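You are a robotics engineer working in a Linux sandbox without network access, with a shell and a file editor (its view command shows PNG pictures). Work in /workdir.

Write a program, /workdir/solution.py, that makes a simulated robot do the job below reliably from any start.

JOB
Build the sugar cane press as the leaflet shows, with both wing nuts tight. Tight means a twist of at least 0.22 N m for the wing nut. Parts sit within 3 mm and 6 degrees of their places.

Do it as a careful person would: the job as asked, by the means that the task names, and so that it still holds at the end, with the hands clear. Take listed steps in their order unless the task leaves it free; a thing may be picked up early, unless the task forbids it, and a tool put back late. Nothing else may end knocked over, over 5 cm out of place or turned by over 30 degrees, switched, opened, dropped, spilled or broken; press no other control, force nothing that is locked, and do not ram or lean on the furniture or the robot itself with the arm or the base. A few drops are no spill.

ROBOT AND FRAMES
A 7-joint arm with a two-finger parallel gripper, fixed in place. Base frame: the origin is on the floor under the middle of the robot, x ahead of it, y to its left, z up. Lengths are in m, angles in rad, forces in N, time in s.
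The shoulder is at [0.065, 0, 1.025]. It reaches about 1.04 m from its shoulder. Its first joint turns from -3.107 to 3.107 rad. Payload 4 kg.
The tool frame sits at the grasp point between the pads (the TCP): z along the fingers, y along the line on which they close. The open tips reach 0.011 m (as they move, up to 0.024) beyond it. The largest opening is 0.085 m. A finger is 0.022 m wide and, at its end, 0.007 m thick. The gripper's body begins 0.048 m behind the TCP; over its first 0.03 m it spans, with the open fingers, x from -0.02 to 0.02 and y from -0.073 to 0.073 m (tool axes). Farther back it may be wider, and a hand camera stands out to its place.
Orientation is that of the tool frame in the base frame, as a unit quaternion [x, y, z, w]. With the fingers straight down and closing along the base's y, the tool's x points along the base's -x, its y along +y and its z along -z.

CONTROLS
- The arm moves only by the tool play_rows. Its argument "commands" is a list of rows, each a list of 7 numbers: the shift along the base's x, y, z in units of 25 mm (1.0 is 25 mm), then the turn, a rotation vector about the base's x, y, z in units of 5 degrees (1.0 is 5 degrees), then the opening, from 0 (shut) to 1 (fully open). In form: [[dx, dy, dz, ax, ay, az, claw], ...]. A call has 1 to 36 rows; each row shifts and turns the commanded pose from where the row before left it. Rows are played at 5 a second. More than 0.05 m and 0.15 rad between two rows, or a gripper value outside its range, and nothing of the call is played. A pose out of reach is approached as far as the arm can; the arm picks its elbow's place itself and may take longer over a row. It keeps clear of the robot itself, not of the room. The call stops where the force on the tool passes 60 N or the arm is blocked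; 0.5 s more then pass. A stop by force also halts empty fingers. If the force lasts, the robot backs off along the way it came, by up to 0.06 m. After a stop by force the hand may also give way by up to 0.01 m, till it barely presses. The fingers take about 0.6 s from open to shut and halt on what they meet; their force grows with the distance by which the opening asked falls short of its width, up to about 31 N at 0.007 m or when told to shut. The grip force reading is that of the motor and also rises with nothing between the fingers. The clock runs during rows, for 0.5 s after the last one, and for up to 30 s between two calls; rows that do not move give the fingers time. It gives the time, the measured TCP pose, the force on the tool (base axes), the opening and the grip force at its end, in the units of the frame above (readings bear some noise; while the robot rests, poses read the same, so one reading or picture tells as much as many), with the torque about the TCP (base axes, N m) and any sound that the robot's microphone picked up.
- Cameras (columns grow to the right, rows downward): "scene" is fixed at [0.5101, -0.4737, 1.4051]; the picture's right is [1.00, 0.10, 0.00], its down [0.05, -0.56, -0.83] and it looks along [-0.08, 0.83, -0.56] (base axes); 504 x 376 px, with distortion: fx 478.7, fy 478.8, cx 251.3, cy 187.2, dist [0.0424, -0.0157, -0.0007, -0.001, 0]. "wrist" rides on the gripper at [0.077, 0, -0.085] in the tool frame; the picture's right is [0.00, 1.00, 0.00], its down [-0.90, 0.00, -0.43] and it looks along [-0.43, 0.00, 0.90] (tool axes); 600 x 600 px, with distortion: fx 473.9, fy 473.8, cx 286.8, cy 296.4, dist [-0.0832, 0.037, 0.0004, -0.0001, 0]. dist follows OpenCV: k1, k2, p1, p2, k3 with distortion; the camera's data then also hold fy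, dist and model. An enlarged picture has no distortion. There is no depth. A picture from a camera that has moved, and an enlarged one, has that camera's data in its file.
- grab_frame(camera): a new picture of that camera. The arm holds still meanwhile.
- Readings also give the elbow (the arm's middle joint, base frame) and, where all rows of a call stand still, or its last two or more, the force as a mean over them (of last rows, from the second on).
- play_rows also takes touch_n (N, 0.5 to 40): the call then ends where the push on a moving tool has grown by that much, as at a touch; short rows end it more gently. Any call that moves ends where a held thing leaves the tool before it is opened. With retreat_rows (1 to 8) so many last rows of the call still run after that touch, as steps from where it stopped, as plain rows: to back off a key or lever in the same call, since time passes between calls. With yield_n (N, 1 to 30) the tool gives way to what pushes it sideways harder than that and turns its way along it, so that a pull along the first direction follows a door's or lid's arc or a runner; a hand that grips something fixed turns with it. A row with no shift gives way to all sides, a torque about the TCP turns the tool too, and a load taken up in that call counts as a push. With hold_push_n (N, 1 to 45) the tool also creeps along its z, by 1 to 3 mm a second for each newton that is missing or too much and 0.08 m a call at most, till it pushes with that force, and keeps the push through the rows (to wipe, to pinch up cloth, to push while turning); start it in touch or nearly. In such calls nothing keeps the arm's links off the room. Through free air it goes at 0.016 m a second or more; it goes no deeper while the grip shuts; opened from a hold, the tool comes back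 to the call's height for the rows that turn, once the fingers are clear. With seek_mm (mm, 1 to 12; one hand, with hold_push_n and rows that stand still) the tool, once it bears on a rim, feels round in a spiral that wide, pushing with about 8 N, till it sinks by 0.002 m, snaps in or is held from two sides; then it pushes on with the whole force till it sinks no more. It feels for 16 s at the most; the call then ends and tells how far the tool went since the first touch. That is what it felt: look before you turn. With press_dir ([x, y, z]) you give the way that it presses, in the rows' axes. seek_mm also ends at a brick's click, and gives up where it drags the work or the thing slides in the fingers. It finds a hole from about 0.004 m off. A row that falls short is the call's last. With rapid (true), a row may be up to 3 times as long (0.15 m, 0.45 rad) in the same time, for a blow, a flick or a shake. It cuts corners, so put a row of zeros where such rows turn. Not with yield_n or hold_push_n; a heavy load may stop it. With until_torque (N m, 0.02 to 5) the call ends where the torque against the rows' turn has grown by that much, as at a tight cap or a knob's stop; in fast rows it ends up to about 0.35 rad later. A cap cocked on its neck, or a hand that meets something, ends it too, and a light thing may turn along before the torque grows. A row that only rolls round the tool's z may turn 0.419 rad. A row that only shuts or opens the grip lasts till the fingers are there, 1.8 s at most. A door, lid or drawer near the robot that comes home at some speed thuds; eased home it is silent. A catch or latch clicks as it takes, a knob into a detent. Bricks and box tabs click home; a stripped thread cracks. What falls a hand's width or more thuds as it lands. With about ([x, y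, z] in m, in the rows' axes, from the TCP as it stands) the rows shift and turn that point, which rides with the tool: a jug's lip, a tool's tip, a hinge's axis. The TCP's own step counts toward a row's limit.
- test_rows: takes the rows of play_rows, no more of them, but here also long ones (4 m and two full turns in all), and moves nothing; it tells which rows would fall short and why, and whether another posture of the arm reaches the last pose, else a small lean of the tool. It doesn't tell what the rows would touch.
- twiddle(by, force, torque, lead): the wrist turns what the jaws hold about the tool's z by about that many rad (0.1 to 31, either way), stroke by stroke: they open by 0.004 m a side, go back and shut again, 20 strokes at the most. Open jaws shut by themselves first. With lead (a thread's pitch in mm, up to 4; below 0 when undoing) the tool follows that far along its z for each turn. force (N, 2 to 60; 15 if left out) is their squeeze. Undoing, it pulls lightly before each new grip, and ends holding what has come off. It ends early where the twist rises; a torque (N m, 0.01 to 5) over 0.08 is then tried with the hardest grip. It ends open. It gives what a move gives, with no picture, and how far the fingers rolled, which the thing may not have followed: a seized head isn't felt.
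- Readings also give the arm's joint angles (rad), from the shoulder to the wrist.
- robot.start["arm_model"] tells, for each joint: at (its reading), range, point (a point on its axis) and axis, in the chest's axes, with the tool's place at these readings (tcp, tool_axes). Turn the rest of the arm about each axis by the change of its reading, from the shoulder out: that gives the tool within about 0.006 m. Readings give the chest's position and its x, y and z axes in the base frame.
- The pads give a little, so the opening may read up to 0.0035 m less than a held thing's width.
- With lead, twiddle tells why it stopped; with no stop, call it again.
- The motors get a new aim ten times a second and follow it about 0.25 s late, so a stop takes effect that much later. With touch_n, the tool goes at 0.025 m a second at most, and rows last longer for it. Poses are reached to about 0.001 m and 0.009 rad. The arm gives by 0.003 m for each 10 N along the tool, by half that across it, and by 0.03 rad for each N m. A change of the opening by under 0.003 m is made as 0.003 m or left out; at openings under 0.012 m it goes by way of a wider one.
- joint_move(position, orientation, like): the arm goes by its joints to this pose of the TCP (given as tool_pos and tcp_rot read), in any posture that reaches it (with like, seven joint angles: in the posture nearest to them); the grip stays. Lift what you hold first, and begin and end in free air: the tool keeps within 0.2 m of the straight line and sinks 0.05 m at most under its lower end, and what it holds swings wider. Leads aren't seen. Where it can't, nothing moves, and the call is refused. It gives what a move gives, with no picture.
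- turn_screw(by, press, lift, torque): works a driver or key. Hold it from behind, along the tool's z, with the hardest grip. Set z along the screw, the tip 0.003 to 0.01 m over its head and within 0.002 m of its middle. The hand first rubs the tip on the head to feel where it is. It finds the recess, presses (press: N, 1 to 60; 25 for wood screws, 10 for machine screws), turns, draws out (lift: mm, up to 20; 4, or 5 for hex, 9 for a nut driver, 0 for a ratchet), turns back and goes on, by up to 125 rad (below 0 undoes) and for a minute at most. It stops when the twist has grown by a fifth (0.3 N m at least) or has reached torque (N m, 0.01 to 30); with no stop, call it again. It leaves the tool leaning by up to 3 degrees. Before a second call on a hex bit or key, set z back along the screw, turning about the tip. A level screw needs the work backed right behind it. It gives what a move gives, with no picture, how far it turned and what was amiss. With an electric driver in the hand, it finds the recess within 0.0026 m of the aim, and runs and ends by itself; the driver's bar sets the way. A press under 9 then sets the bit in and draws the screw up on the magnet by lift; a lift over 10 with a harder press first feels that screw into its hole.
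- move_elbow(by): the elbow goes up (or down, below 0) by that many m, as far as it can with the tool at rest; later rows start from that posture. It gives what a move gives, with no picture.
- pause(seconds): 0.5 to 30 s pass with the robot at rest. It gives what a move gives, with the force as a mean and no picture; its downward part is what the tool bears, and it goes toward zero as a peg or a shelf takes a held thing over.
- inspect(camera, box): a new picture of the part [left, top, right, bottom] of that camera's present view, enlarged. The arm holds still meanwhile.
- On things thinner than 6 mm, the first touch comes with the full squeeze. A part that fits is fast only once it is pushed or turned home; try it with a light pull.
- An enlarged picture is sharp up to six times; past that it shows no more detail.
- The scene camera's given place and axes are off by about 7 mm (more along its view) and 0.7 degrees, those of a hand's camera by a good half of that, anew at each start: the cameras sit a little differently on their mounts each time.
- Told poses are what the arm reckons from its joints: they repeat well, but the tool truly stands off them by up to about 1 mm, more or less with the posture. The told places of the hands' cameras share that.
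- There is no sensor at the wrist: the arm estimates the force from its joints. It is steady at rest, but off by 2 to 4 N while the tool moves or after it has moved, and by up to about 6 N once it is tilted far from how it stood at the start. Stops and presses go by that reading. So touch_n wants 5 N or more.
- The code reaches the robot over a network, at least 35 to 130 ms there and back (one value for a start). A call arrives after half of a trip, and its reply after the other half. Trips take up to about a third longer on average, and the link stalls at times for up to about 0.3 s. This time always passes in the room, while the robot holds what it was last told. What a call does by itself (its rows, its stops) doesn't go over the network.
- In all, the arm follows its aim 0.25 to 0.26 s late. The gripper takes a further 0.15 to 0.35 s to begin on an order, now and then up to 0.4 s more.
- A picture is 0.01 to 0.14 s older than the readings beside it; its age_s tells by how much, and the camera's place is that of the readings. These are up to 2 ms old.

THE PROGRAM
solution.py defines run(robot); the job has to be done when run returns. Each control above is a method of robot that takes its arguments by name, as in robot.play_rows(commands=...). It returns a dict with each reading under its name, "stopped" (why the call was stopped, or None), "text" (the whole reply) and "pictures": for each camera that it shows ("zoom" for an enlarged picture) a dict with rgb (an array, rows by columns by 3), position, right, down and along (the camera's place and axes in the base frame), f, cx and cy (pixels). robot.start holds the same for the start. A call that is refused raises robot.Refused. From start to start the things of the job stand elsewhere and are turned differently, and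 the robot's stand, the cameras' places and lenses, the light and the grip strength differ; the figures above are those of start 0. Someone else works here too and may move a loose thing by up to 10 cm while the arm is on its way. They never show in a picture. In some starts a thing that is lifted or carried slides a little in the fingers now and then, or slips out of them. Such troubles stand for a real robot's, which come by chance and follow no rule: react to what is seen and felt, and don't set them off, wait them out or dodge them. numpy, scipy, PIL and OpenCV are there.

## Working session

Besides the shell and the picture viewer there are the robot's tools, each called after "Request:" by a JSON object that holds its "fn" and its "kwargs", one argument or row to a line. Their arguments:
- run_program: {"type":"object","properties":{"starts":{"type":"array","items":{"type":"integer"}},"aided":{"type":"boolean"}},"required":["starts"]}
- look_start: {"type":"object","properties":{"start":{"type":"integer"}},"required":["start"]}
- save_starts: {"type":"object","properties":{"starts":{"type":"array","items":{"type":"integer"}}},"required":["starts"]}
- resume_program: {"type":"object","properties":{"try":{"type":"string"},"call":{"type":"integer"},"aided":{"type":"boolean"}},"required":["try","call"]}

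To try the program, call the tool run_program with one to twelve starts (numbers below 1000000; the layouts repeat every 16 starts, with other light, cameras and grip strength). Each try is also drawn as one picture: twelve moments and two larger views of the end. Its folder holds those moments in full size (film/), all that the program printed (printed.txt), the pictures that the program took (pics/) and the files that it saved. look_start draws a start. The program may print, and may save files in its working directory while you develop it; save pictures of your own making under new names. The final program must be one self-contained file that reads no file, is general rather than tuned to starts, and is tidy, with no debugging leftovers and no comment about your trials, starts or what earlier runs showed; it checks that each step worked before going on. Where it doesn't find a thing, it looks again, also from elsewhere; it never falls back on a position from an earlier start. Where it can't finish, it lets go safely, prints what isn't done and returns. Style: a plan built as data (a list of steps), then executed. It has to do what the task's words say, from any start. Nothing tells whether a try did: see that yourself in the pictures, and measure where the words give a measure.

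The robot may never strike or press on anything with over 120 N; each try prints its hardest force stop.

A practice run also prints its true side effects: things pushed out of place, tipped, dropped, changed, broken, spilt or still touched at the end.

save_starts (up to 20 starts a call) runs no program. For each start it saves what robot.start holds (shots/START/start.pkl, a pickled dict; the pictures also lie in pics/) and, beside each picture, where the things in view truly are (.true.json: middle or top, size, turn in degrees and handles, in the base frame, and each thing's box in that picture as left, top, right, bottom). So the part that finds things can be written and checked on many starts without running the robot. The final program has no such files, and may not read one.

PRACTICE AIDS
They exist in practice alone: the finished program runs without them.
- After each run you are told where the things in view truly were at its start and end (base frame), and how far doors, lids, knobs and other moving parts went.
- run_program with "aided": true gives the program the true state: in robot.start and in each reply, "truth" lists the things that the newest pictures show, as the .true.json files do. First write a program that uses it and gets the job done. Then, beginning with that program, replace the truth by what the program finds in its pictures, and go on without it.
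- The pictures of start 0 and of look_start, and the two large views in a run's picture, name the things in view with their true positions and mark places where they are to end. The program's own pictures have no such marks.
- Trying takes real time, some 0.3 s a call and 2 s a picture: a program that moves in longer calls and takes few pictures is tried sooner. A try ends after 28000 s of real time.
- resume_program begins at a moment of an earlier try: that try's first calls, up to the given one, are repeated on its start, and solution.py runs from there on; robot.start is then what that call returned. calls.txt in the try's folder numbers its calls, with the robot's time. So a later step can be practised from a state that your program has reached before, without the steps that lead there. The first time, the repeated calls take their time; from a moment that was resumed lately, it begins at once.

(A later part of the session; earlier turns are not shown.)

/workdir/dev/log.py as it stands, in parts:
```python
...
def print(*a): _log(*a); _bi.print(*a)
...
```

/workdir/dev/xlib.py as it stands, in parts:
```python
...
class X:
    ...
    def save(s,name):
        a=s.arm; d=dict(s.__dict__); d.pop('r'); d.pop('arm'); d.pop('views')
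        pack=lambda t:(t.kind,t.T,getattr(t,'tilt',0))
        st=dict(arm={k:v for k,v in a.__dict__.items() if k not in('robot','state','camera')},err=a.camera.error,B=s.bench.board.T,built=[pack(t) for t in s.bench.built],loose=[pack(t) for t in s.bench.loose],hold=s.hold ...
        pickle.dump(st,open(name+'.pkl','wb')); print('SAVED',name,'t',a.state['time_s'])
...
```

Request:
{"fn": "run_program", "kwargs": {
  "starts": [156,157,158,159,160,161,162,163,164,165,166,167]
}}

```text
start 156: the program ran to its end; ended at 1889 s after 1660 calls; force stops 0; side effects: tebu bush00 on the floor; picture: runs/086_start156/film.png
truly, at the start (base frame, m): red press base middle [0.35, 0.437, 0.817], turned 154.0 degrees; brass bush middle [0.052, 0.653, 0.762], turned 177.0 degrees; brass bush middle [-0.039, 0.521, 0.762], turned -46.0 degrees; fluted roller middle [0.085, 0.366, 0.804], turned 7.0 degrees; iron gear middle [0.43, 0.245, 0.758], turned 153.0 degrees; brass bush middle [0.077, 0.53, 0.762], turned 54.0 degrees; brass bush middle [-0.006, 0.488, 0.762], turned 127.0 degrees; fluted roller middle [0.144, 0.638, 0.816], turned -72.0 degrees; iron gear middle [0.509, 0.219, 0.758], turned -45.0 degrees; brass bush middle [0.124, 0.75, 0.762], turned -98.0 degrees; brass bush middle [0.236, 0.665, 0.762], turned -164.0 degrees; fluted roller middle [0.205, 0.587, 0.818], turned -45.0 degrees; iron gear middle [0.576, 0.09, 0.758], turned -107.0 degrees; red top plate middle [0.576, 0.293, 0.766], turned -45.0 degrees; turning bar middle [0.223, 0.322, 0.787], turned -45.0 degrees; wing nut middle [0.474, 0.31, 0.76], turned -71.0 degrees
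truly, at the end (base frame, m): red press base middle [0.35, 0.437, 0.817], turned 154.0 degrees; brass bush middle [0.381, 0.429, 0.866], turned -92.0 degrees; fluted roller middle [0.381, 0.428, 0.84], turned -16.0 degrees; iron gear middle [0.43, 0.245, 0.758], turned 153.0 degrees; fluted roller middle [0.325, 0.456, 0.84], turned -105.0 degrees; iron gear middle [0.509, 0.219, 0.758], turned -45.0 degrees; brass bush middle [0.339, 0.416, 0.866], turned -109.0 degrees; fluted roller middle [0.339, 0.415, 0.84], turned -117.0 degrees; iron gear middle [0.576, 0.09, 0.758], turned -107.0 degrees; red top plate middle [0.346, 0.429, 0.862], turned 154.0 degrees; turning bar middle [0.223, 0.322, 0.787], turned -45.0 degrees; wing nut middle [0.475, 0.307, 0.76], turned -71.0 degrees; wing nut middle [0.362, 0.163, 0.76], turned -88.0 degrees; cane press leaflet middle [0.318, 0.832, 0.873], turned -38.0 degrees; green work board middle [0.304, 0.403, 0.756], turned -45.0 degrees
To fit the upper back bush: the bush is not in the fingers.
To fit the upper left bush: the bush is not in the fingers.
To fit the upper right bush: no bush is in sight.
To fit the upper right bush: no bush is in sight.
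To fit the upper right bush: no bush is in sight.
To fit the upper right bush: no bush is in sight.
To fit the upper right bush: no bush is in sight.
To fit the upper right bush: no bush is in sight.
To fit the upper right bush: no bush is in sight.
To fit the upper right bush: no bush is in sight.
Not done: fit the upper right bush; put on the left wing nut; put on the right wing nut; tighten the left wing nut; tighten the right wing nut; fit the back gear; fit the left gear; fit the right gear; fit the turning bar.

start 157: the program ran to its end; ended at 1172 s after 990 calls; force stops 0; side effects: none; picture: runs/086_start157/film.png
truly, at the start (base frame, m): red press base middle [0.553, 0.074, 0.817], turned -4.0 degrees; brass bush middle [0.632, 0.19, 0.762], turned 61.0 degrees; brass bush middle [0.337, 0.169, 0.762], turned -108.0 degrees; fluted roller middle [0.489, 0.343, 0.816], turned 70.0 degrees; iron gear middle [0.454, -0.16, 0.758], turned -169.0 degrees; brass bush middle [0.615, 0.463, 0.753], turned 161.0 degrees; brass bush middle [0.363, 0.415, 0.762], turned -74.0 degrees; fluted roller middle [0.515, 0.281, 0.816], turned 92.0 degrees; iron gear middle [0.407, -0.365, 0.758], turned -58.0 degrees; brass bush middle [0.63, 0.384, 0.762], turned 31.0 degrees; brass bush middle [0.612, 0.247, 0.762], turned 7.0 degrees; fluted roller middle [0.56, 0.22, 0.818], turned -90.0 degrees; iron gear middle [0.404, -0.234, 0.758], turned -25.0 degrees; red top plate middle [0.615, -0.25, 0.766], turned -90.0 degrees; turning bar middle [0.385, 0.02, 0.787], turned -90.0 degrees; wing nut middle [0.678, -0.095, 0.75], turned -39.0 degrees
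truly, at the end (base frame, m): red press base middle [0.553, 0.074, 0.817], turned -4.0 degrees; fluted roller middle [0.584, 0.066, 0.84], turned 9.0 degrees; iron gear middle [0.556, 0.1, 0.882], turned -95.0 degrees; fluted roller middle [0.522, 0.07, 0.84], turned 97.0 degrees; iron gear middle [0.584, 0.066, 0.882], turned -83.0 degrees; fluted roller middle [0.556, 0.1, 0.84], turned -94.0 degrees; iron gear middle [0.522, 0.07, 0.882], turned 7.0 degrees; red top plate middle [0.554, 0.084, 0.862], turned -4.0 degrees; turning bar middle [0.557, 0.1, 0.923], turned -4.0 degrees; wing nut middle [0.462, 0.091, 0.879], turned -39.0 degrees; wing nut middle [0.646, 0.078, 0.879], turned 140.0 degrees; green work board middle [0.5, 0.02, 0.756], turned -90.0 degrees; bar rest middle [0.389, 0.02, 0.762], turned -90.0 degrees; cane press leaflet middle [0.84, 0.262, 0.873], turned -98.0 degrees
To fit the left gear: the gear is not where it was seen.
The press is built.

start 158: the program ran to its end; ended at 1240 s after 906 calls; force stops 0; side effects: none; picture: runs/086_start158/film.png
truly, at the start (base frame, m): red press base middle [0.485, -0.08, 0.817], turned -90.0 degrees; brass bush middle [0.335, 0.257, 0.762], turned 176.0 degrees; brass bush middle [0.592, 0.025, 0.762], turned 108.0 degrees; fluted roller middle [0.293, 0.108, 0.816], turned -160.0 degrees; iron gear middle [0.474, -0.297, 0.758], turned -90.0 degrees; brass bush middle [0.426, 0.4, 0.75], turned -137.0 degrees; brass bush middle [0.29, 0.201, 0.762], turned 125.0 degrees; fluted roller middle [0.423, 0.292, 0.816], turned -168.0 degrees; iron gear middle [0.432, -0.36, 0.758], turned 87.0 degrees; brass bush middle [0.556, 0.197, 0.762], turned 99.0 degrees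; brass bush middle [0.51, 0.275, 0.762], turned -90.0 degrees; fluted roller middle [0.606, 0.112, 0.816], turned 136.0 degrees; iron gear middle [0.329, -0.291, 0.758], turned 7.0 degrees; red top plate middle [0.565, -0.35, 0.766], turned -90.0 degrees; turning bar middle [0.335, -0.08, 0.787], turned -90.0 degrees; wing nut middle [0.32, -0.364, 0.76], turned -50.0 degrees
truly, at the end (base frame, m): red press base middle [0.485, -0.08, 0.817], turned -90.0 degrees; fluted roller middle [0.48, -0.049, 0.84], turned -168.0 degrees; iron gear middle [0.511, -0.081, 0.882], turned -91.0 degrees; fluted roller middle [0.48, -0.111, 0.84], turned -168.0 degrees; iron gear middle [0.48, -0.111, 0.882], turned -169.0 degrees; iron gear middle [0.479, -0.049, 0.882], turned 11.0 degrees; red top plate middle [0.495, -0.08, 0.862], turned -90.0 degrees; turning bar middle [0.511, -0.081, 0.923], turned -90.0 degrees; wing nut middle [0.495, 0.012, 0.879], turned -127.0 degrees; wing nut middle [0.495, -0.172, 0.879], turned -124.0 degrees; green work board middle [0.45, -0.08, 0.756], turned -90.0 degrees; bar rest middle [0.339, -0.08, 0.762], turned -90.0 degrees
The press is built.

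start 159: the program ran to its end; ended at 1255 s after 1135 calls; force stops 0; side effects: none; picture: runs/086_start159/film.png
truly, at the start (base frame, m): red press base middle [0.366, 0.39, 0.817], turned -45.0 degrees; brass bush middle [0.153, 0.602, 0.762], turned -134.0 degrees; brass bush middle [0.002, 0.499, 0.762], turned -8.0 degrees; fluted roller middle [0.077, 0.529, 0.773], turned 42.0 degrees; iron gear middle [0.424, 0.499, 0.758], turned -50.0 degrees; brass bush middle [0.15, 0.301, 0.753], turned 11.0 degrees; brass bush middle [0.12, 0.716, 0.762], turned -168.0 degrees; fluted roller middle [0.052, 0.617, 0.816], turned -19.0 degrees; iron gear middle [0.504, 0.423, 0.758], turned -60.0 degrees; brass bush middle [0.208, 0.68, 0.762], turned 11.0 degrees; brass bush middle [0.134, 0.66, 0.762], turned -45.0 degrees; fluted roller middle [0.279, 0.64, 0.816], turned 103.0 degrees; iron gear middle [0.521, 0.13, 0.758], turned -101.0 degrees; red top plate middle [0.612, 0.254, 0.766], turned -45.0 degrees; turning bar middle [0.211, 0.458, 0.787], turned 42.0 degrees; wing nut middle [0.682, 0.082, 0.751], turned -103.0 degrees
truly, at the end (base frame, m): red press base middle [0.366, 0.389, 0.817], turned -45.0 degrees; fluted roller middle [0.383, 0.364, 0.84], turned -34.0 degrees; iron gear middle [0.384, 0.407, 0.882], turned -135.0 degrees; fluted roller middle [0.341, 0.408, 0.84], turned -35.0 degrees; iron gear middle [0.341, 0.408, 0.882], turned -125.0 degrees; iron gear middle [0.383, 0.364, 0.882], turned -34.0 degrees; red top plate middle [0.373, 0.397, 0.862], turned -46.0 degrees; turning bar middle [0.384, 0.407, 0.923], turned 135.0 degrees; wing nut middle [0.308, 0.462, 0.879], turned -79.0 degrees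; wing nut middle [0.437, 0.331, 0.879], turned 100.0 degrees; green work board middle [0.341, 0.365, 0.756], turned -45.0 degrees; bar rest middle [0.261, 0.287, 0.762], turned -45.0 degrees; cane press leaflet middle [0.412, 0.753, 0.873], turned -53.0 degrees
The press is built.

start 160: the program ran to its end; ended at 1429 s after 1133 calls; force stops 0; side effects: none; picture: runs/086_start160/film.png
truly, at the start (base frame, m): red press base middle [0.524, 0.402, 0.817], turned 48.0 degrees; brass bush middle [0.332, 0.282, 0.762], turned 78.0 degrees; brass bush middle [0.189, 0.421, 0.762], turned -93.0 degrees; fluted roller middle [0.42, 0.485, 0.816], turned -53.0 degrees; iron gear middle [0.622, 0.11, 0.758], turned -36.0 degrees; brass bush middle [0.133, 0.46, 0.753], turned -37.0 degrees; brass bush middle [0.348, 0.458, 0.762], turned 68.0 degrees; fluted roller middle [0.144, 0.701, 0.816], turned 113.0 degrees; iron gear middle [0.479, 0.148, 0.758], turned -176.0 degrees; brass bush middle [0.344, 0.689, 0.762], turned -135.0 degrees; brass bush middle [0.325, 0.639, 0.762], turned -142.0 degrees; fluted roller middle [0.254, 0.697, 0.816], turned -87.0 degrees; iron gear middle [0.557, 0.222, 0.758], turned 59.0 degrees; red top plate middle [0.718, 0.293, 0.766], turned -45.0 degrees; turning bar middle [0.364, 0.322, 0.787], turned -45.0 degrees; wing nut middle [0.535, 0.097, 0.76], turned 89.0 degrees
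truly, at the end (base frame, m): red press base middle [0.523, 0.402, 0.817], turned 48.0 degrees; fluted roller middle [0.504, 0.419, 0.84], turned -42.0 degrees; iron gear middle [0.549, 0.422, 0.882], turned -29.0 degrees; fluted roller middle [0.548, 0.422, 0.84], turned 59.0 degrees; iron gear middle [0.508, 0.375, 0.882], turned -121.0 degrees; fluted roller middle [0.507, 0.375, 0.84], turned -120.0 degrees; iron gear middle [0.505, 0.418, 0.882], turned 138.0 degrees; red top plate middle [0.516, 0.408, 0.862], turned 48.0 degrees; turning bar middle [0.504, 0.419, 0.923], turned -131.0 degrees; wing nut middle [0.577, 0.478, 0.879], turned -171.0 degrees; wing nut middle [0.455, 0.34, 0.879], turned -161.0 degrees; green work board middle [0.445, 0.403, 0.756], turned -45.0 degrees; bar rest middle [0.367, 0.324, 0.762], turned -45.0 degrees
To fit the turning bar: the bar is not where it was seen.
The press is built.

start 161: the program ran to its end; ended at 1167 s after 943 calls; force stops 0; side effects: none; picture: runs/086_start161/film.png
truly, at the start (base frame, m): red press base middle [0.435, 0.463, 0.817], turned -45.0 degrees; brass bush middle [0.38, 0.639, 0.762], turned 31.0 degrees; brass bush middle [0.025, 0.569, 0.753], turned 81.0 degrees; fluted roller middle [0.168, 0.486, 0.816], turned 37.0 degrees; iron gear middle [0.484, 0.261, 0.758], turned -67.0 degrees; brass bush middle [0.054, 0.666, 0.762], turned -4.0 degrees; brass bush middle [0.185, 0.665, 0.762], turned 50.0 degrees; fluted roller middle [0.301, 0.459, 0.773], turned -132.0 degrees; iron gear middle [0.559, 0.529, 0.758], turned -22.0 degrees; brass bush middle [0.26, 0.776, 0.762], turned -76.0 degrees; brass bush middle [0.262, 0.673, 0.762], turned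 160.0 degrees; fluted roller middle [0.203, 0.732, 0.816], turned 173.0 degrees; iron gear middle [0.657, 0.244, 0.758], turned 56.0 degrees; red top plate middle [0.682, 0.329, 0.766], turned -45.0 degrees; turning bar middle [0.329, 0.357, 0.787], turned -45.0 degrees; wing nut middle [0.605, 0.082, 0.76], turned -92.0 degrees
truly, at the end (base frame, m): red press base middle [0.434, 0.463, 0.817], turned -45.0 degrees; iron gear middle [0.407, 0.48, 0.882], turned -124.0 degrees; fluted roller middle [0.453, 0.436, 0.84], turned -124.0 degrees; iron gear middle [0.451, 0.481, 0.882], turned -43.0 degrees; fluted roller middle [0.408, 0.48, 0.84], turned 147.0 degrees; iron gear middle [0.453, 0.436, 0.882], turned 146.0 degrees; red top plate middle [0.441, 0.47, 0.862], turned -45.0 degrees; turning bar middle [0.451, 0.481, 0.923], turned -46.0 degrees; wing nut middle [0.506, 0.405, 0.879], turned 97.0 degrees; wing nut middle [0.376, 0.535, 0.879], turned 96.0 degrees; green work board middle [0.41, 0.438, 0.756], turned -45.0 degrees; bar rest middle [0.331, 0.36, 0.762], turned -45.0 degrees; cane press leaflet middle [0.437, 0.858, 0.873], turned -48.0 degrees
The press is built.

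start 162: the program ran to its end; ended at 1682 s after 1405 calls; force stops 0; side effects: none; picture: runs/086_start162/film.png
truly, at the start (base frame, m): red press base middle [0.446, 0.387, 0.817], turned -46.0 degrees; brass bush middle [0.086, 0.506, 0.762], turned -18.0 degrees; brass bush middle [0.072, 0.562, 0.762], turned 129.0 degrees; fluted roller middle [0.159, 0.545, 0.816], turned 13.0 degrees; iron gear middle [0.34, 0.195, 0.757], turned 35.0 degrees; brass bush middle [0.133, 0.647, 0.762], turned 134.0 degrees; brass bush middle [0.428, 0.559, 0.762], turned 63.0 degrees; fluted roller middle [0.109, 0.427, 0.804], turned 97.0 degrees; iron gear middle [0.501, 0.06, 0.758], turned -151.0 degrees; brass bush middle [0.393, 0.615, 0.762], turned 96.0 degrees; brass bush middle [0.23, 0.697, 0.762], turned -92.0 degrees; fluted roller middle [0.336, 0.655, 0.816], turned 25.0 degrees; iron gear middle [0.597, 0.013, 0.758], turned -32.0 degrees; red top plate middle [0.691, 0.248, 0.766], turned -46.0 degrees; turning bar middle [0.338, 0.282, 0.787], turned -46.0 degrees; wing nut middle [0.506, 0.201, 0.76], turned 131.0 degrees
truly, at the end (base frame, m): red press base middle [0.446, 0.387, 0.817], turned -46.0 degrees; fluted roller middle [0.42, 0.404, 0.84], turned -34.0 degrees; iron gear middle [0.463, 0.361, 0.882], turned 56.0 degrees; fluted roller middle [0.463, 0.361, 0.84], turned -34.0 degrees; iron gear middle [0.464, 0.404, 0.882], turned -136.0 degrees; iron gear middle [0.42, 0.404, 0.882], turned -34.0 degrees; red top plate middle [0.453, 0.393, 0.862], turned -46.0 degrees; turning bar middle [0.464, 0.404, 0.923], turned -46.0 degrees; wing nut middle [0.389, 0.46, 0.879], turned 99.0 degrees; wing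 nut middle [0.517, 0.328, 0.879], turned 99.0 degrees; green work board middle [0.421, 0.363, 0.756], turned -46.0 degrees; bar rest middle [0.341, 0.285, 0.762], turned -46.0 degrees; cane press leaflet middle [0.492, 0.782, 0.873], turned -44.0 degrees
To put on the right wing nut: the nut is not in the fingers.
To fit the left gear: the gear is not in the fingers.
To fit the right gear: the fingers met something beside the gear.
The press is built.

start 163: the program ran to its end; ended at 1400 s after 1004 calls; force stops 0; side effects: none; picture: runs/086_start163/film.png
truly, at the start (base frame, m): red press base middle [0.4, 0.357, 0.817], turned -45.0 degrees; brass bush middle [-0.002, 0.525, 0.762], turned -54.0 degrees; brass bush middle [0.077, 0.588, 0.762], turned -28.0 degrees; fluted roller middle [0.171, 0.569, 0.816], turned -12.0 degrees; iron gear middle [0.664, 0.025, 0.758], turned -129.0 degrees; brass bush middle [0.104, 0.644, 0.762], turned 134.0 degrees; brass bush middle [0.103, 0.534, 0.762], turned 117.0 degrees; fluted roller middle [0.422, 0.515, 0.816], turned 125.0 degrees; iron gear middle [0.416, 0.072, 0.758], turned 167.0 degrees; brass bush middle [0.25, 0.559, 0.762], turned -49.0 degrees; brass bush middle [0.201, 0.655, 0.762], turned -148.0 degrees; fluted roller middle [0.327, 0.556, 0.816], turned -155.0 degrees; iron gear middle [0.538, 0.054, 0.758], turned 68.0 degrees; red top plate middle [0.647, 0.223, 0.766], turned -45.0 degrees; turning bar middle [0.293, 0.251, 0.787], turned -45.0 degrees; wing nut middle [0.567, 0.374, 0.76], turned 37.0 degrees
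truly, at the end (base frame, m): red press base middle [0.399, 0.357, 0.817], turned -45.0 degrees; fluted roller middle [0.417, 0.331, 0.84], turned -34.0 degrees; iron gear middle [0.373, 0.375, 0.882], turned -124.0 degrees; iron gear middle [0.417, 0.375, 0.882], turned -134.0 degrees; fluted roller middle [0.374, 0.375, 0.84], turned -124.0 degrees; iron gear middle [0.418, 0.331, 0.882], turned 146.0 degrees; red top plate middle [0.406, 0.364, 0.862], turned -45.0 degrees; turning bar middle [0.417, 0.375, 0.923], turned -45.0 degrees; wing nut middle [0.341, 0.429, 0.879], turned -74.0 degrees; wing nut middle [0.471, 0.299, 0.879], turned 97.0 degrees; green work board middle [0.374, 0.332, 0.756], turned -45.0 degrees; bar rest middle [0.296, 0.254, 0.762], turned -45.0 degrees
To fit the upper left bush: the bush is not in the fingers.
To fit the upper right bush: the bush is not in the fingers.
To fit the upper right bush: the bush is not in the fingers.
The press is built.

start 164: the program ran to its end; ended at 1294 s after 995 calls; force stops 0; side effects: none; picture: runs/086_start164/film.png
truly, at the start (base frame, m): red press base middle [0.367, 0.46, 0.817], turned -52.0 degrees; brass bush middle [0.146, 0.378, 0.753], turned 148.0 degrees; brass bush middle [0.189, 0.792, 0.762], turned -38.0 degrees; fluted roller middle [0.024, 0.575, 0.816], turned -100.0 degrees; iron gear middle [0.579, 0.209, 0.758], turned -86.0 degrees; brass bush middle [0.194, 0.554, 0.762], turned -40.0 degrees; brass bush middle [0.008, 0.707, 0.75], turned 19.0 degrees; fluted roller middle [0.417, 0.594, 0.816], turned 138.0 degrees; iron gear middle [0.513, 0.052, 0.758], turned -121.0 degrees; brass bush middle [0.229, 0.661, 0.762], turned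 -113.0 degrees; brass bush middle [0.242, 0.752, 0.762], turned -32.0 degrees; fluted roller middle [0.304, 0.649, 0.816], turned 135.0 degrees; iron gear middle [0.659, 0.105, 0.758], turned -119.0 degrees; red top plate middle [0.646, 0.282, 0.766], turned -46.0 degrees; turning bar middle [0.293, 0.32, 0.787], turned -46.0 degrees; wing nut middle [0.457, 0.142, 0.76], turned 4.0 degrees
truly, at the end (base frame, m): red press base middle [0.366, 0.46, 0.817], turned -52.0 degrees; fluted roller middle [0.382, 0.432, 0.84], turned -131.0 degrees; iron gear middle [0.387, 0.476, 0.882], turned -52.0 degrees; iron gear middle [0.343, 0.482, 0.882], turned -132.0 degrees; fluted roller middle [0.343, 0.482, 0.84], turned 138.0 degrees; iron gear middle [0.382, 0.432, 0.882], turned -41.0 degrees; red top plate middle [0.375, 0.466, 0.862], turned -52.0 degrees; turning bar middle [0.387, 0.476, 0.923], turned -52.0 degrees; wing nut middle [0.43, 0.393, 0.879], turned -88.0 degrees; wing nut middle [0.318, 0.538, 0.879], turned 91.0 degrees; green work board middle [0.376, 0.399, 0.756], turned -46.0 degrees; bar rest middle [0.296, 0.322, 0.762], turned -46.0 degrees; cane press leaflet middle [0.464, 0.822, 0.873], turned -52.0 degrees
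To tighten the left wing nut: the nut is not between the fingers.
The press is built.

start 165: the program ran to its end; ended at 1447 s after 1103 calls; force stops 0; side effects: none; picture: runs/086_start165/film.png
truly, at the start (base frame, m): red press base middle [0.585, 0.12, 0.817], turned -90.0 degrees; brass bush middle [0.494, 0.573, 0.753], turned -171.0 degrees; brass bush middle [0.594, 0.598, 0.75], turned -16.0 degrees; fluted roller middle [0.426, 0.464, 0.816], turned 54.0 degrees; iron gear middle [0.373, 0.036, 0.755], turned 17.0 degrees; brass bush middle [0.689, 0.528, 0.762], turned -116.0 degrees; brass bush middle [0.594, 0.462, 0.762], turned 71.0 degrees; fluted roller middle [0.54, 0.43, 0.773], turned 1.0 degrees; iron gear middle [0.427, -0.046, 0.758], turned -97.0 degrees; brass bush middle [0.709, 0.464, 0.762], turned -64.0 degrees; brass bush middle [0.669, 0.298, 0.762], turned 124.0 degrees; fluted roller middle [0.655, 0.376, 0.816], turned -109.0 degrees; iron gear middle [0.583, -0.171, 0.758], turned 169.0 degrees; red top plate middle [0.665, -0.15, 0.766], turned -90.0 degrees; turning bar middle [0.435, 0.12, 0.787], turned -90.0 degrees; wing nut middle [0.437, -0.249, 0.76], turned -80.0 degrees
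truly, at the end (base frame, m): red press base middle [0.584, 0.12, 0.817], turned -90.0 degrees; fluted roller middle [0.579, 0.151, 0.84], turned 13.0 degrees; iron gear middle [0.579, 0.09, 0.882], turned 11.0 degrees; fluted roller middle [0.579, 0.089, 0.84], turned -78.0 degrees; iron gear middle [0.61, 0.12, 0.882], turned -91.0 degrees; iron gear middle [0.579, 0.151, 0.882], turned 102.0 degrees; red top plate middle [0.594, 0.12, 0.862], turned -90.0 degrees; turning bar middle [0.61, 0.12, 0.923], turned -89.0 degrees; wing nut middle [0.594, 0.212, 0.879], turned -121.0 degrees; wing nut middle [0.594, 0.028, 0.879], turned 58.0 degrees; green work board middle [0.55, 0.12, 0.756], turned -90.0 degrees; bar rest middle [0.439, 0.12, 0.762], turned -90.0 degrees; cane press leaflet middle [0.876, 0.383, 0.873], turned -92.0 degrees
To fit the lower right bush: the bush is not in the fingers.
To put on the left wing nut: the nut is not in the fingers.
The press is built.

start 166: the program ran to its end; ended at 1155 s after 957 calls; force stops 0; side effects: none; picture: runs/086_start166/film.png
truly, at the start (base frame, m): red press base middle [0.486, -0.034, 0.817], turned -89.0 degrees; brass bush middle [0.285, 0.183, 0.762], turned -143.0 degrees; brass bush middle [0.294, 0.237, 0.762], turned 82.0 degrees; fluted roller middle [0.485, 0.255, 0.816], turned 171.0 degrees; iron gear middle [0.377, -0.225, 0.758], turned -142.0 degrees; brass bush middle [0.398, 0.346, 0.762], turned 57.0 degrees; brass bush middle [0.488, 0.353, 0.762], turned -4.0 degrees; fluted roller middle [0.567, 0.389, 0.816], turned -23.0 degrees; iron gear middle [0.277, -0.257, 0.756], turned -135.0 degrees; brass bush middle [0.542, 0.3, 0.762], turned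 156.0 degrees; brass bush middle [0.613, 0.246, 0.762], turned -46.0 degrees; fluted roller middle [0.562, 0.151, 0.816], turned 128.0 degrees; iron gear middle [0.43, -0.406, 0.758], turned -104.0 degrees; red top plate middle [0.568, -0.303, 0.766], turned -89.0 degrees; turning bar middle [0.336, -0.036, 0.787], turned -89.0 degrees; wing nut middle [0.597, -0.045, 0.76], turned -144.0 degrees
truly, at the end (base frame, m): red press base middle [0.486, -0.034, 0.817], turned -89.0 degrees; fluted roller middle [0.48, -0.003, 0.84], turned 100.0 degrees; iron gear middle [0.511, -0.035, 0.882], turned -93.0 degrees; fluted roller middle [0.48, -0.065, 0.84], turned -79.0 degrees; iron gear middle [0.479, -0.064, 0.882], turned 101.0 degrees; iron gear middle [0.48, -0.003, 0.882], turned -78.0 degrees; red top plate middle [0.496, -0.034, 0.862], turned -90.0 degrees; turning bar middle [0.511, -0.035, 0.923], turned -89.0 degrees; wing nut middle [0.495, 0.058, 0.879], turned 56.0 degrees; wing nut middle [0.497, -0.126, 0.879], turned 56.0 degrees; green work board middle [0.451, -0.034, 0.756], turned -89.0 degrees; bar rest middle [0.34, -0.036, 0.762], turned -89.0 degrees; cane press leaflet middle [0.774, 0.219, 0.873], turned -94.0 degrees
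To fit the right roller: the roller is not in the fingers.
The press is built.

start 167: the program ran to its end; ended at 1284 s after 967 calls; force stops 0; side effects: none; picture: runs/086_start167/film.png
truly, at the start (base frame, m): red press base middle [0.535, 0.12, 0.817], turned -90.0 degrees; brass bush middle [0.553, 0.524, 0.762], turned 120.0 degrees; brass bush middle [0.364, 0.459, 0.762], turned -37.0 degrees; fluted roller middle [0.412, 0.376, 0.816], turned 139.0 degrees; iron gear middle [0.655, 0.165, 0.758], turned 167.0 degrees; brass bush middle [0.495, 0.456, 0.762], turned -122.0 degrees; brass bush middle [0.32, 0.387, 0.753], turned -105.0 degrees; fluted roller middle [0.458, 0.26, 0.773], turned -55.0 degrees; iron gear middle [0.503, -0.277, 0.758], turned -156.0 degrees; brass bush middle [0.617, 0.332, 0.762], turned -50.0 degrees; brass bush middle [0.641, 0.397, 0.762], turned 64.0 degrees; fluted roller middle [0.65, 0.474, 0.816], turned 30.0 degrees; iron gear middle [0.418, -0.221, 0.758], turned 119.0 degrees; red top plate middle [0.615, -0.15, 0.766], turned -90.0 degrees; turning bar middle [0.385, 0.12, 0.787], turned -90.0 degrees; wing nut middle [0.322, 0.089, 0.75], turned 23.0 degrees
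truly, at the end (base frame, m): red press base middle [0.535, 0.12, 0.817], turned -90.0 degrees; fluted roller middle [0.56, 0.119, 0.84], turned 92.0 degrees; iron gear middle [0.561, 0.12, 0.882], turned -180.0 degrees; fluted roller middle [0.529, 0.088, 0.84], turned 12.0 degrees; iron gear middle [0.53, 0.087, 0.882], turned -79.0 degrees; fluted roller middle [0.529, 0.151, 0.84], turned 12.0 degrees; iron gear middle [0.528, 0.151, 0.882], turned 102.0 degrees; red top plate middle [0.545, 0.12, 0.862], turned -90.0 degrees; turning bar middle [0.561, 0.12, 0.923], turned -90.0 degrees; wing nut middle [0.545, 0.212, 0.879], turned -121.0 degrees; wing nut middle [0.545, 0.028, 0.879], turned -124.0 degrees; green work board middle [0.5, 0.12, 0.756], turned -90.0 degrees; bar rest middle [0.389, 0.12, 0.762], turned -90.0 degrees; cane press leaflet middle [0.827, 0.388, 0.873], turned -87.0 degrees
To fit the top plate: the plate is not in the fingers.
To fit the upper left bush: the bush is not in the fingers.
The press is built.
```

```bash
cd /workdir; md5sum solution.py runs/086_start167/solution.py; python3 - <<'E'
from PIL import Image, ImageDraw
import glob
ims=[]
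for s in range(156,168):
    f=sorted(glob.glob(f'runs/086_start{s}/film/*'))
    im=Image.open(f'runs/086_start{s}/film.png').convert('RGB'); w,h=im.size
    fs=[x for x in f if x.endswith(('.png','.jpg'))]
    if s==156: print([x.split('/')[-1] for x in fs])
    im=Image.open(fs[-1]).convert('RGB').resize((504,376)); ImageDraw.Draw(im).text((4,4),str(s),fill=(255,255,0)); ims.append(im)
M=Image.new('RGB',(504*4,376*3))
for i,im in enumerate(ims): M.paste(im,(504*(i%4),376*(i//4)))
M.save('/tmp/ends.png')
E
```

```text
73e01561953f4dec0951eeaa770d2b92  solution.py
73e01561953f4dec0951eeaa770d2b92  runs/086_start167/solution.py
['00_0s.png', '01_60s.png', '02_111s.png', '03_177s.png', '04_283s.png', '05_440s.png', '06_670s.png', '07_827s.png', '08_1023s.png', '09_1265s.png', '10_1556s.png', '11_1889s.png']
```

View /tmp/ends.png

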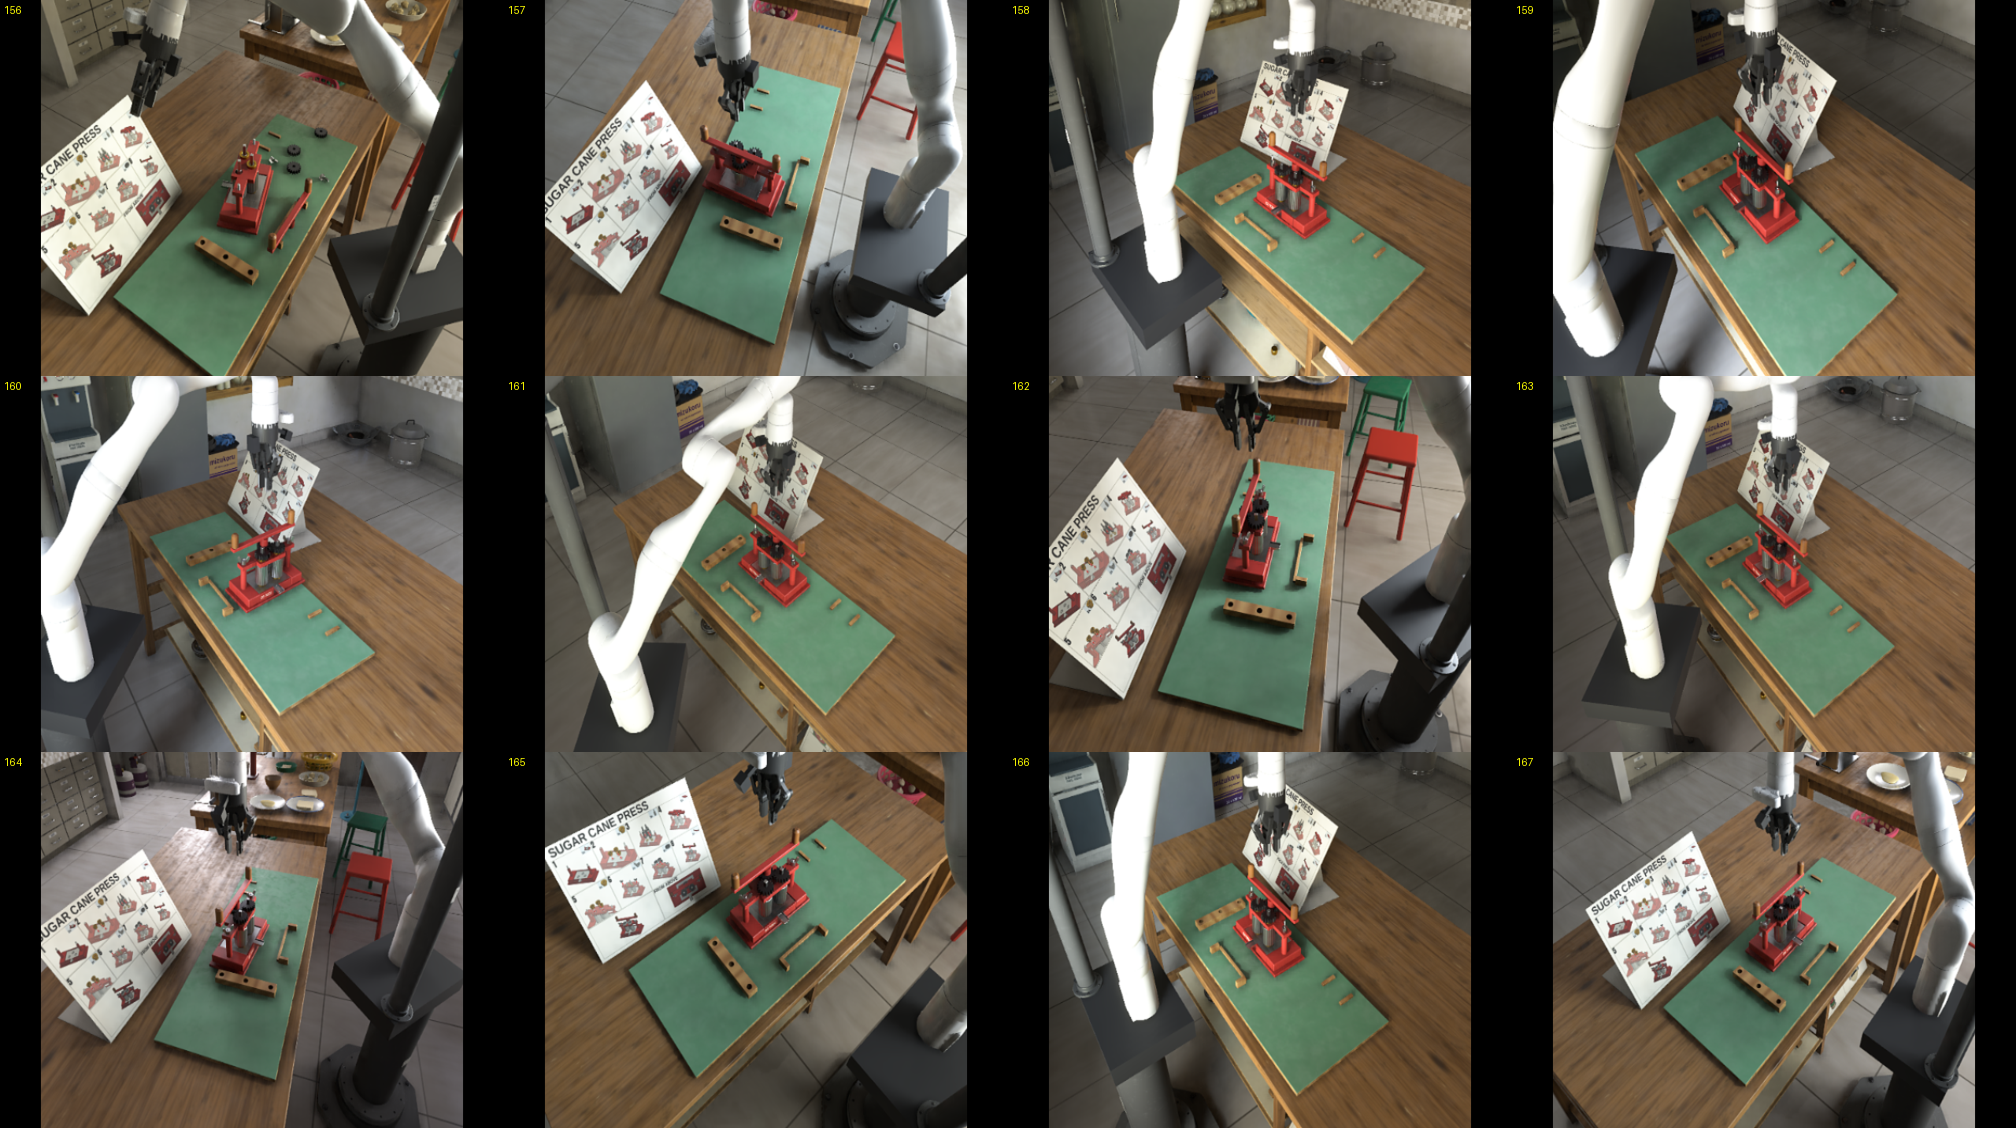

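View /workdir/runs/086_start156/film.png

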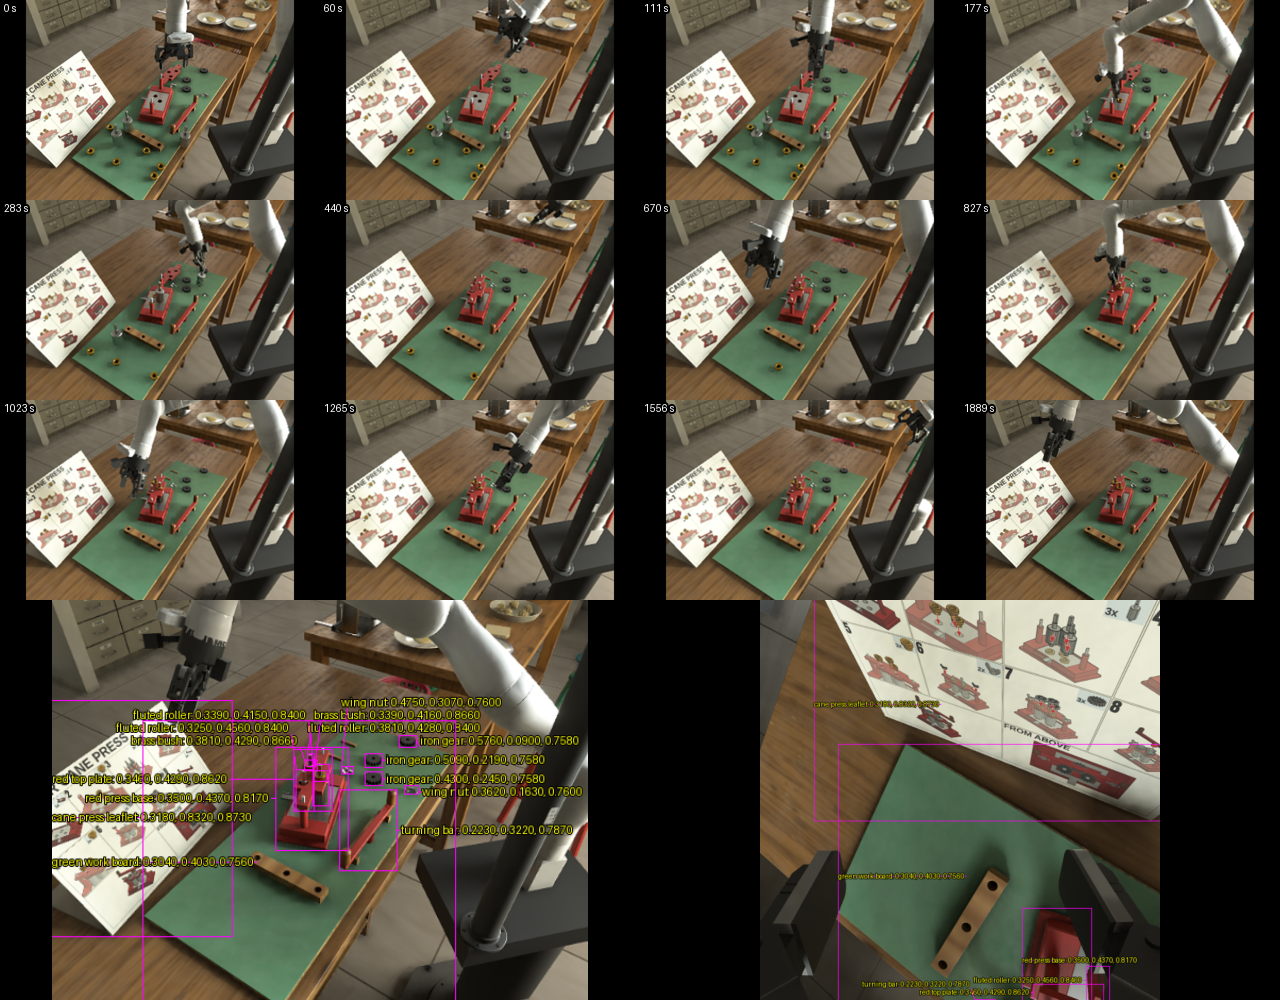

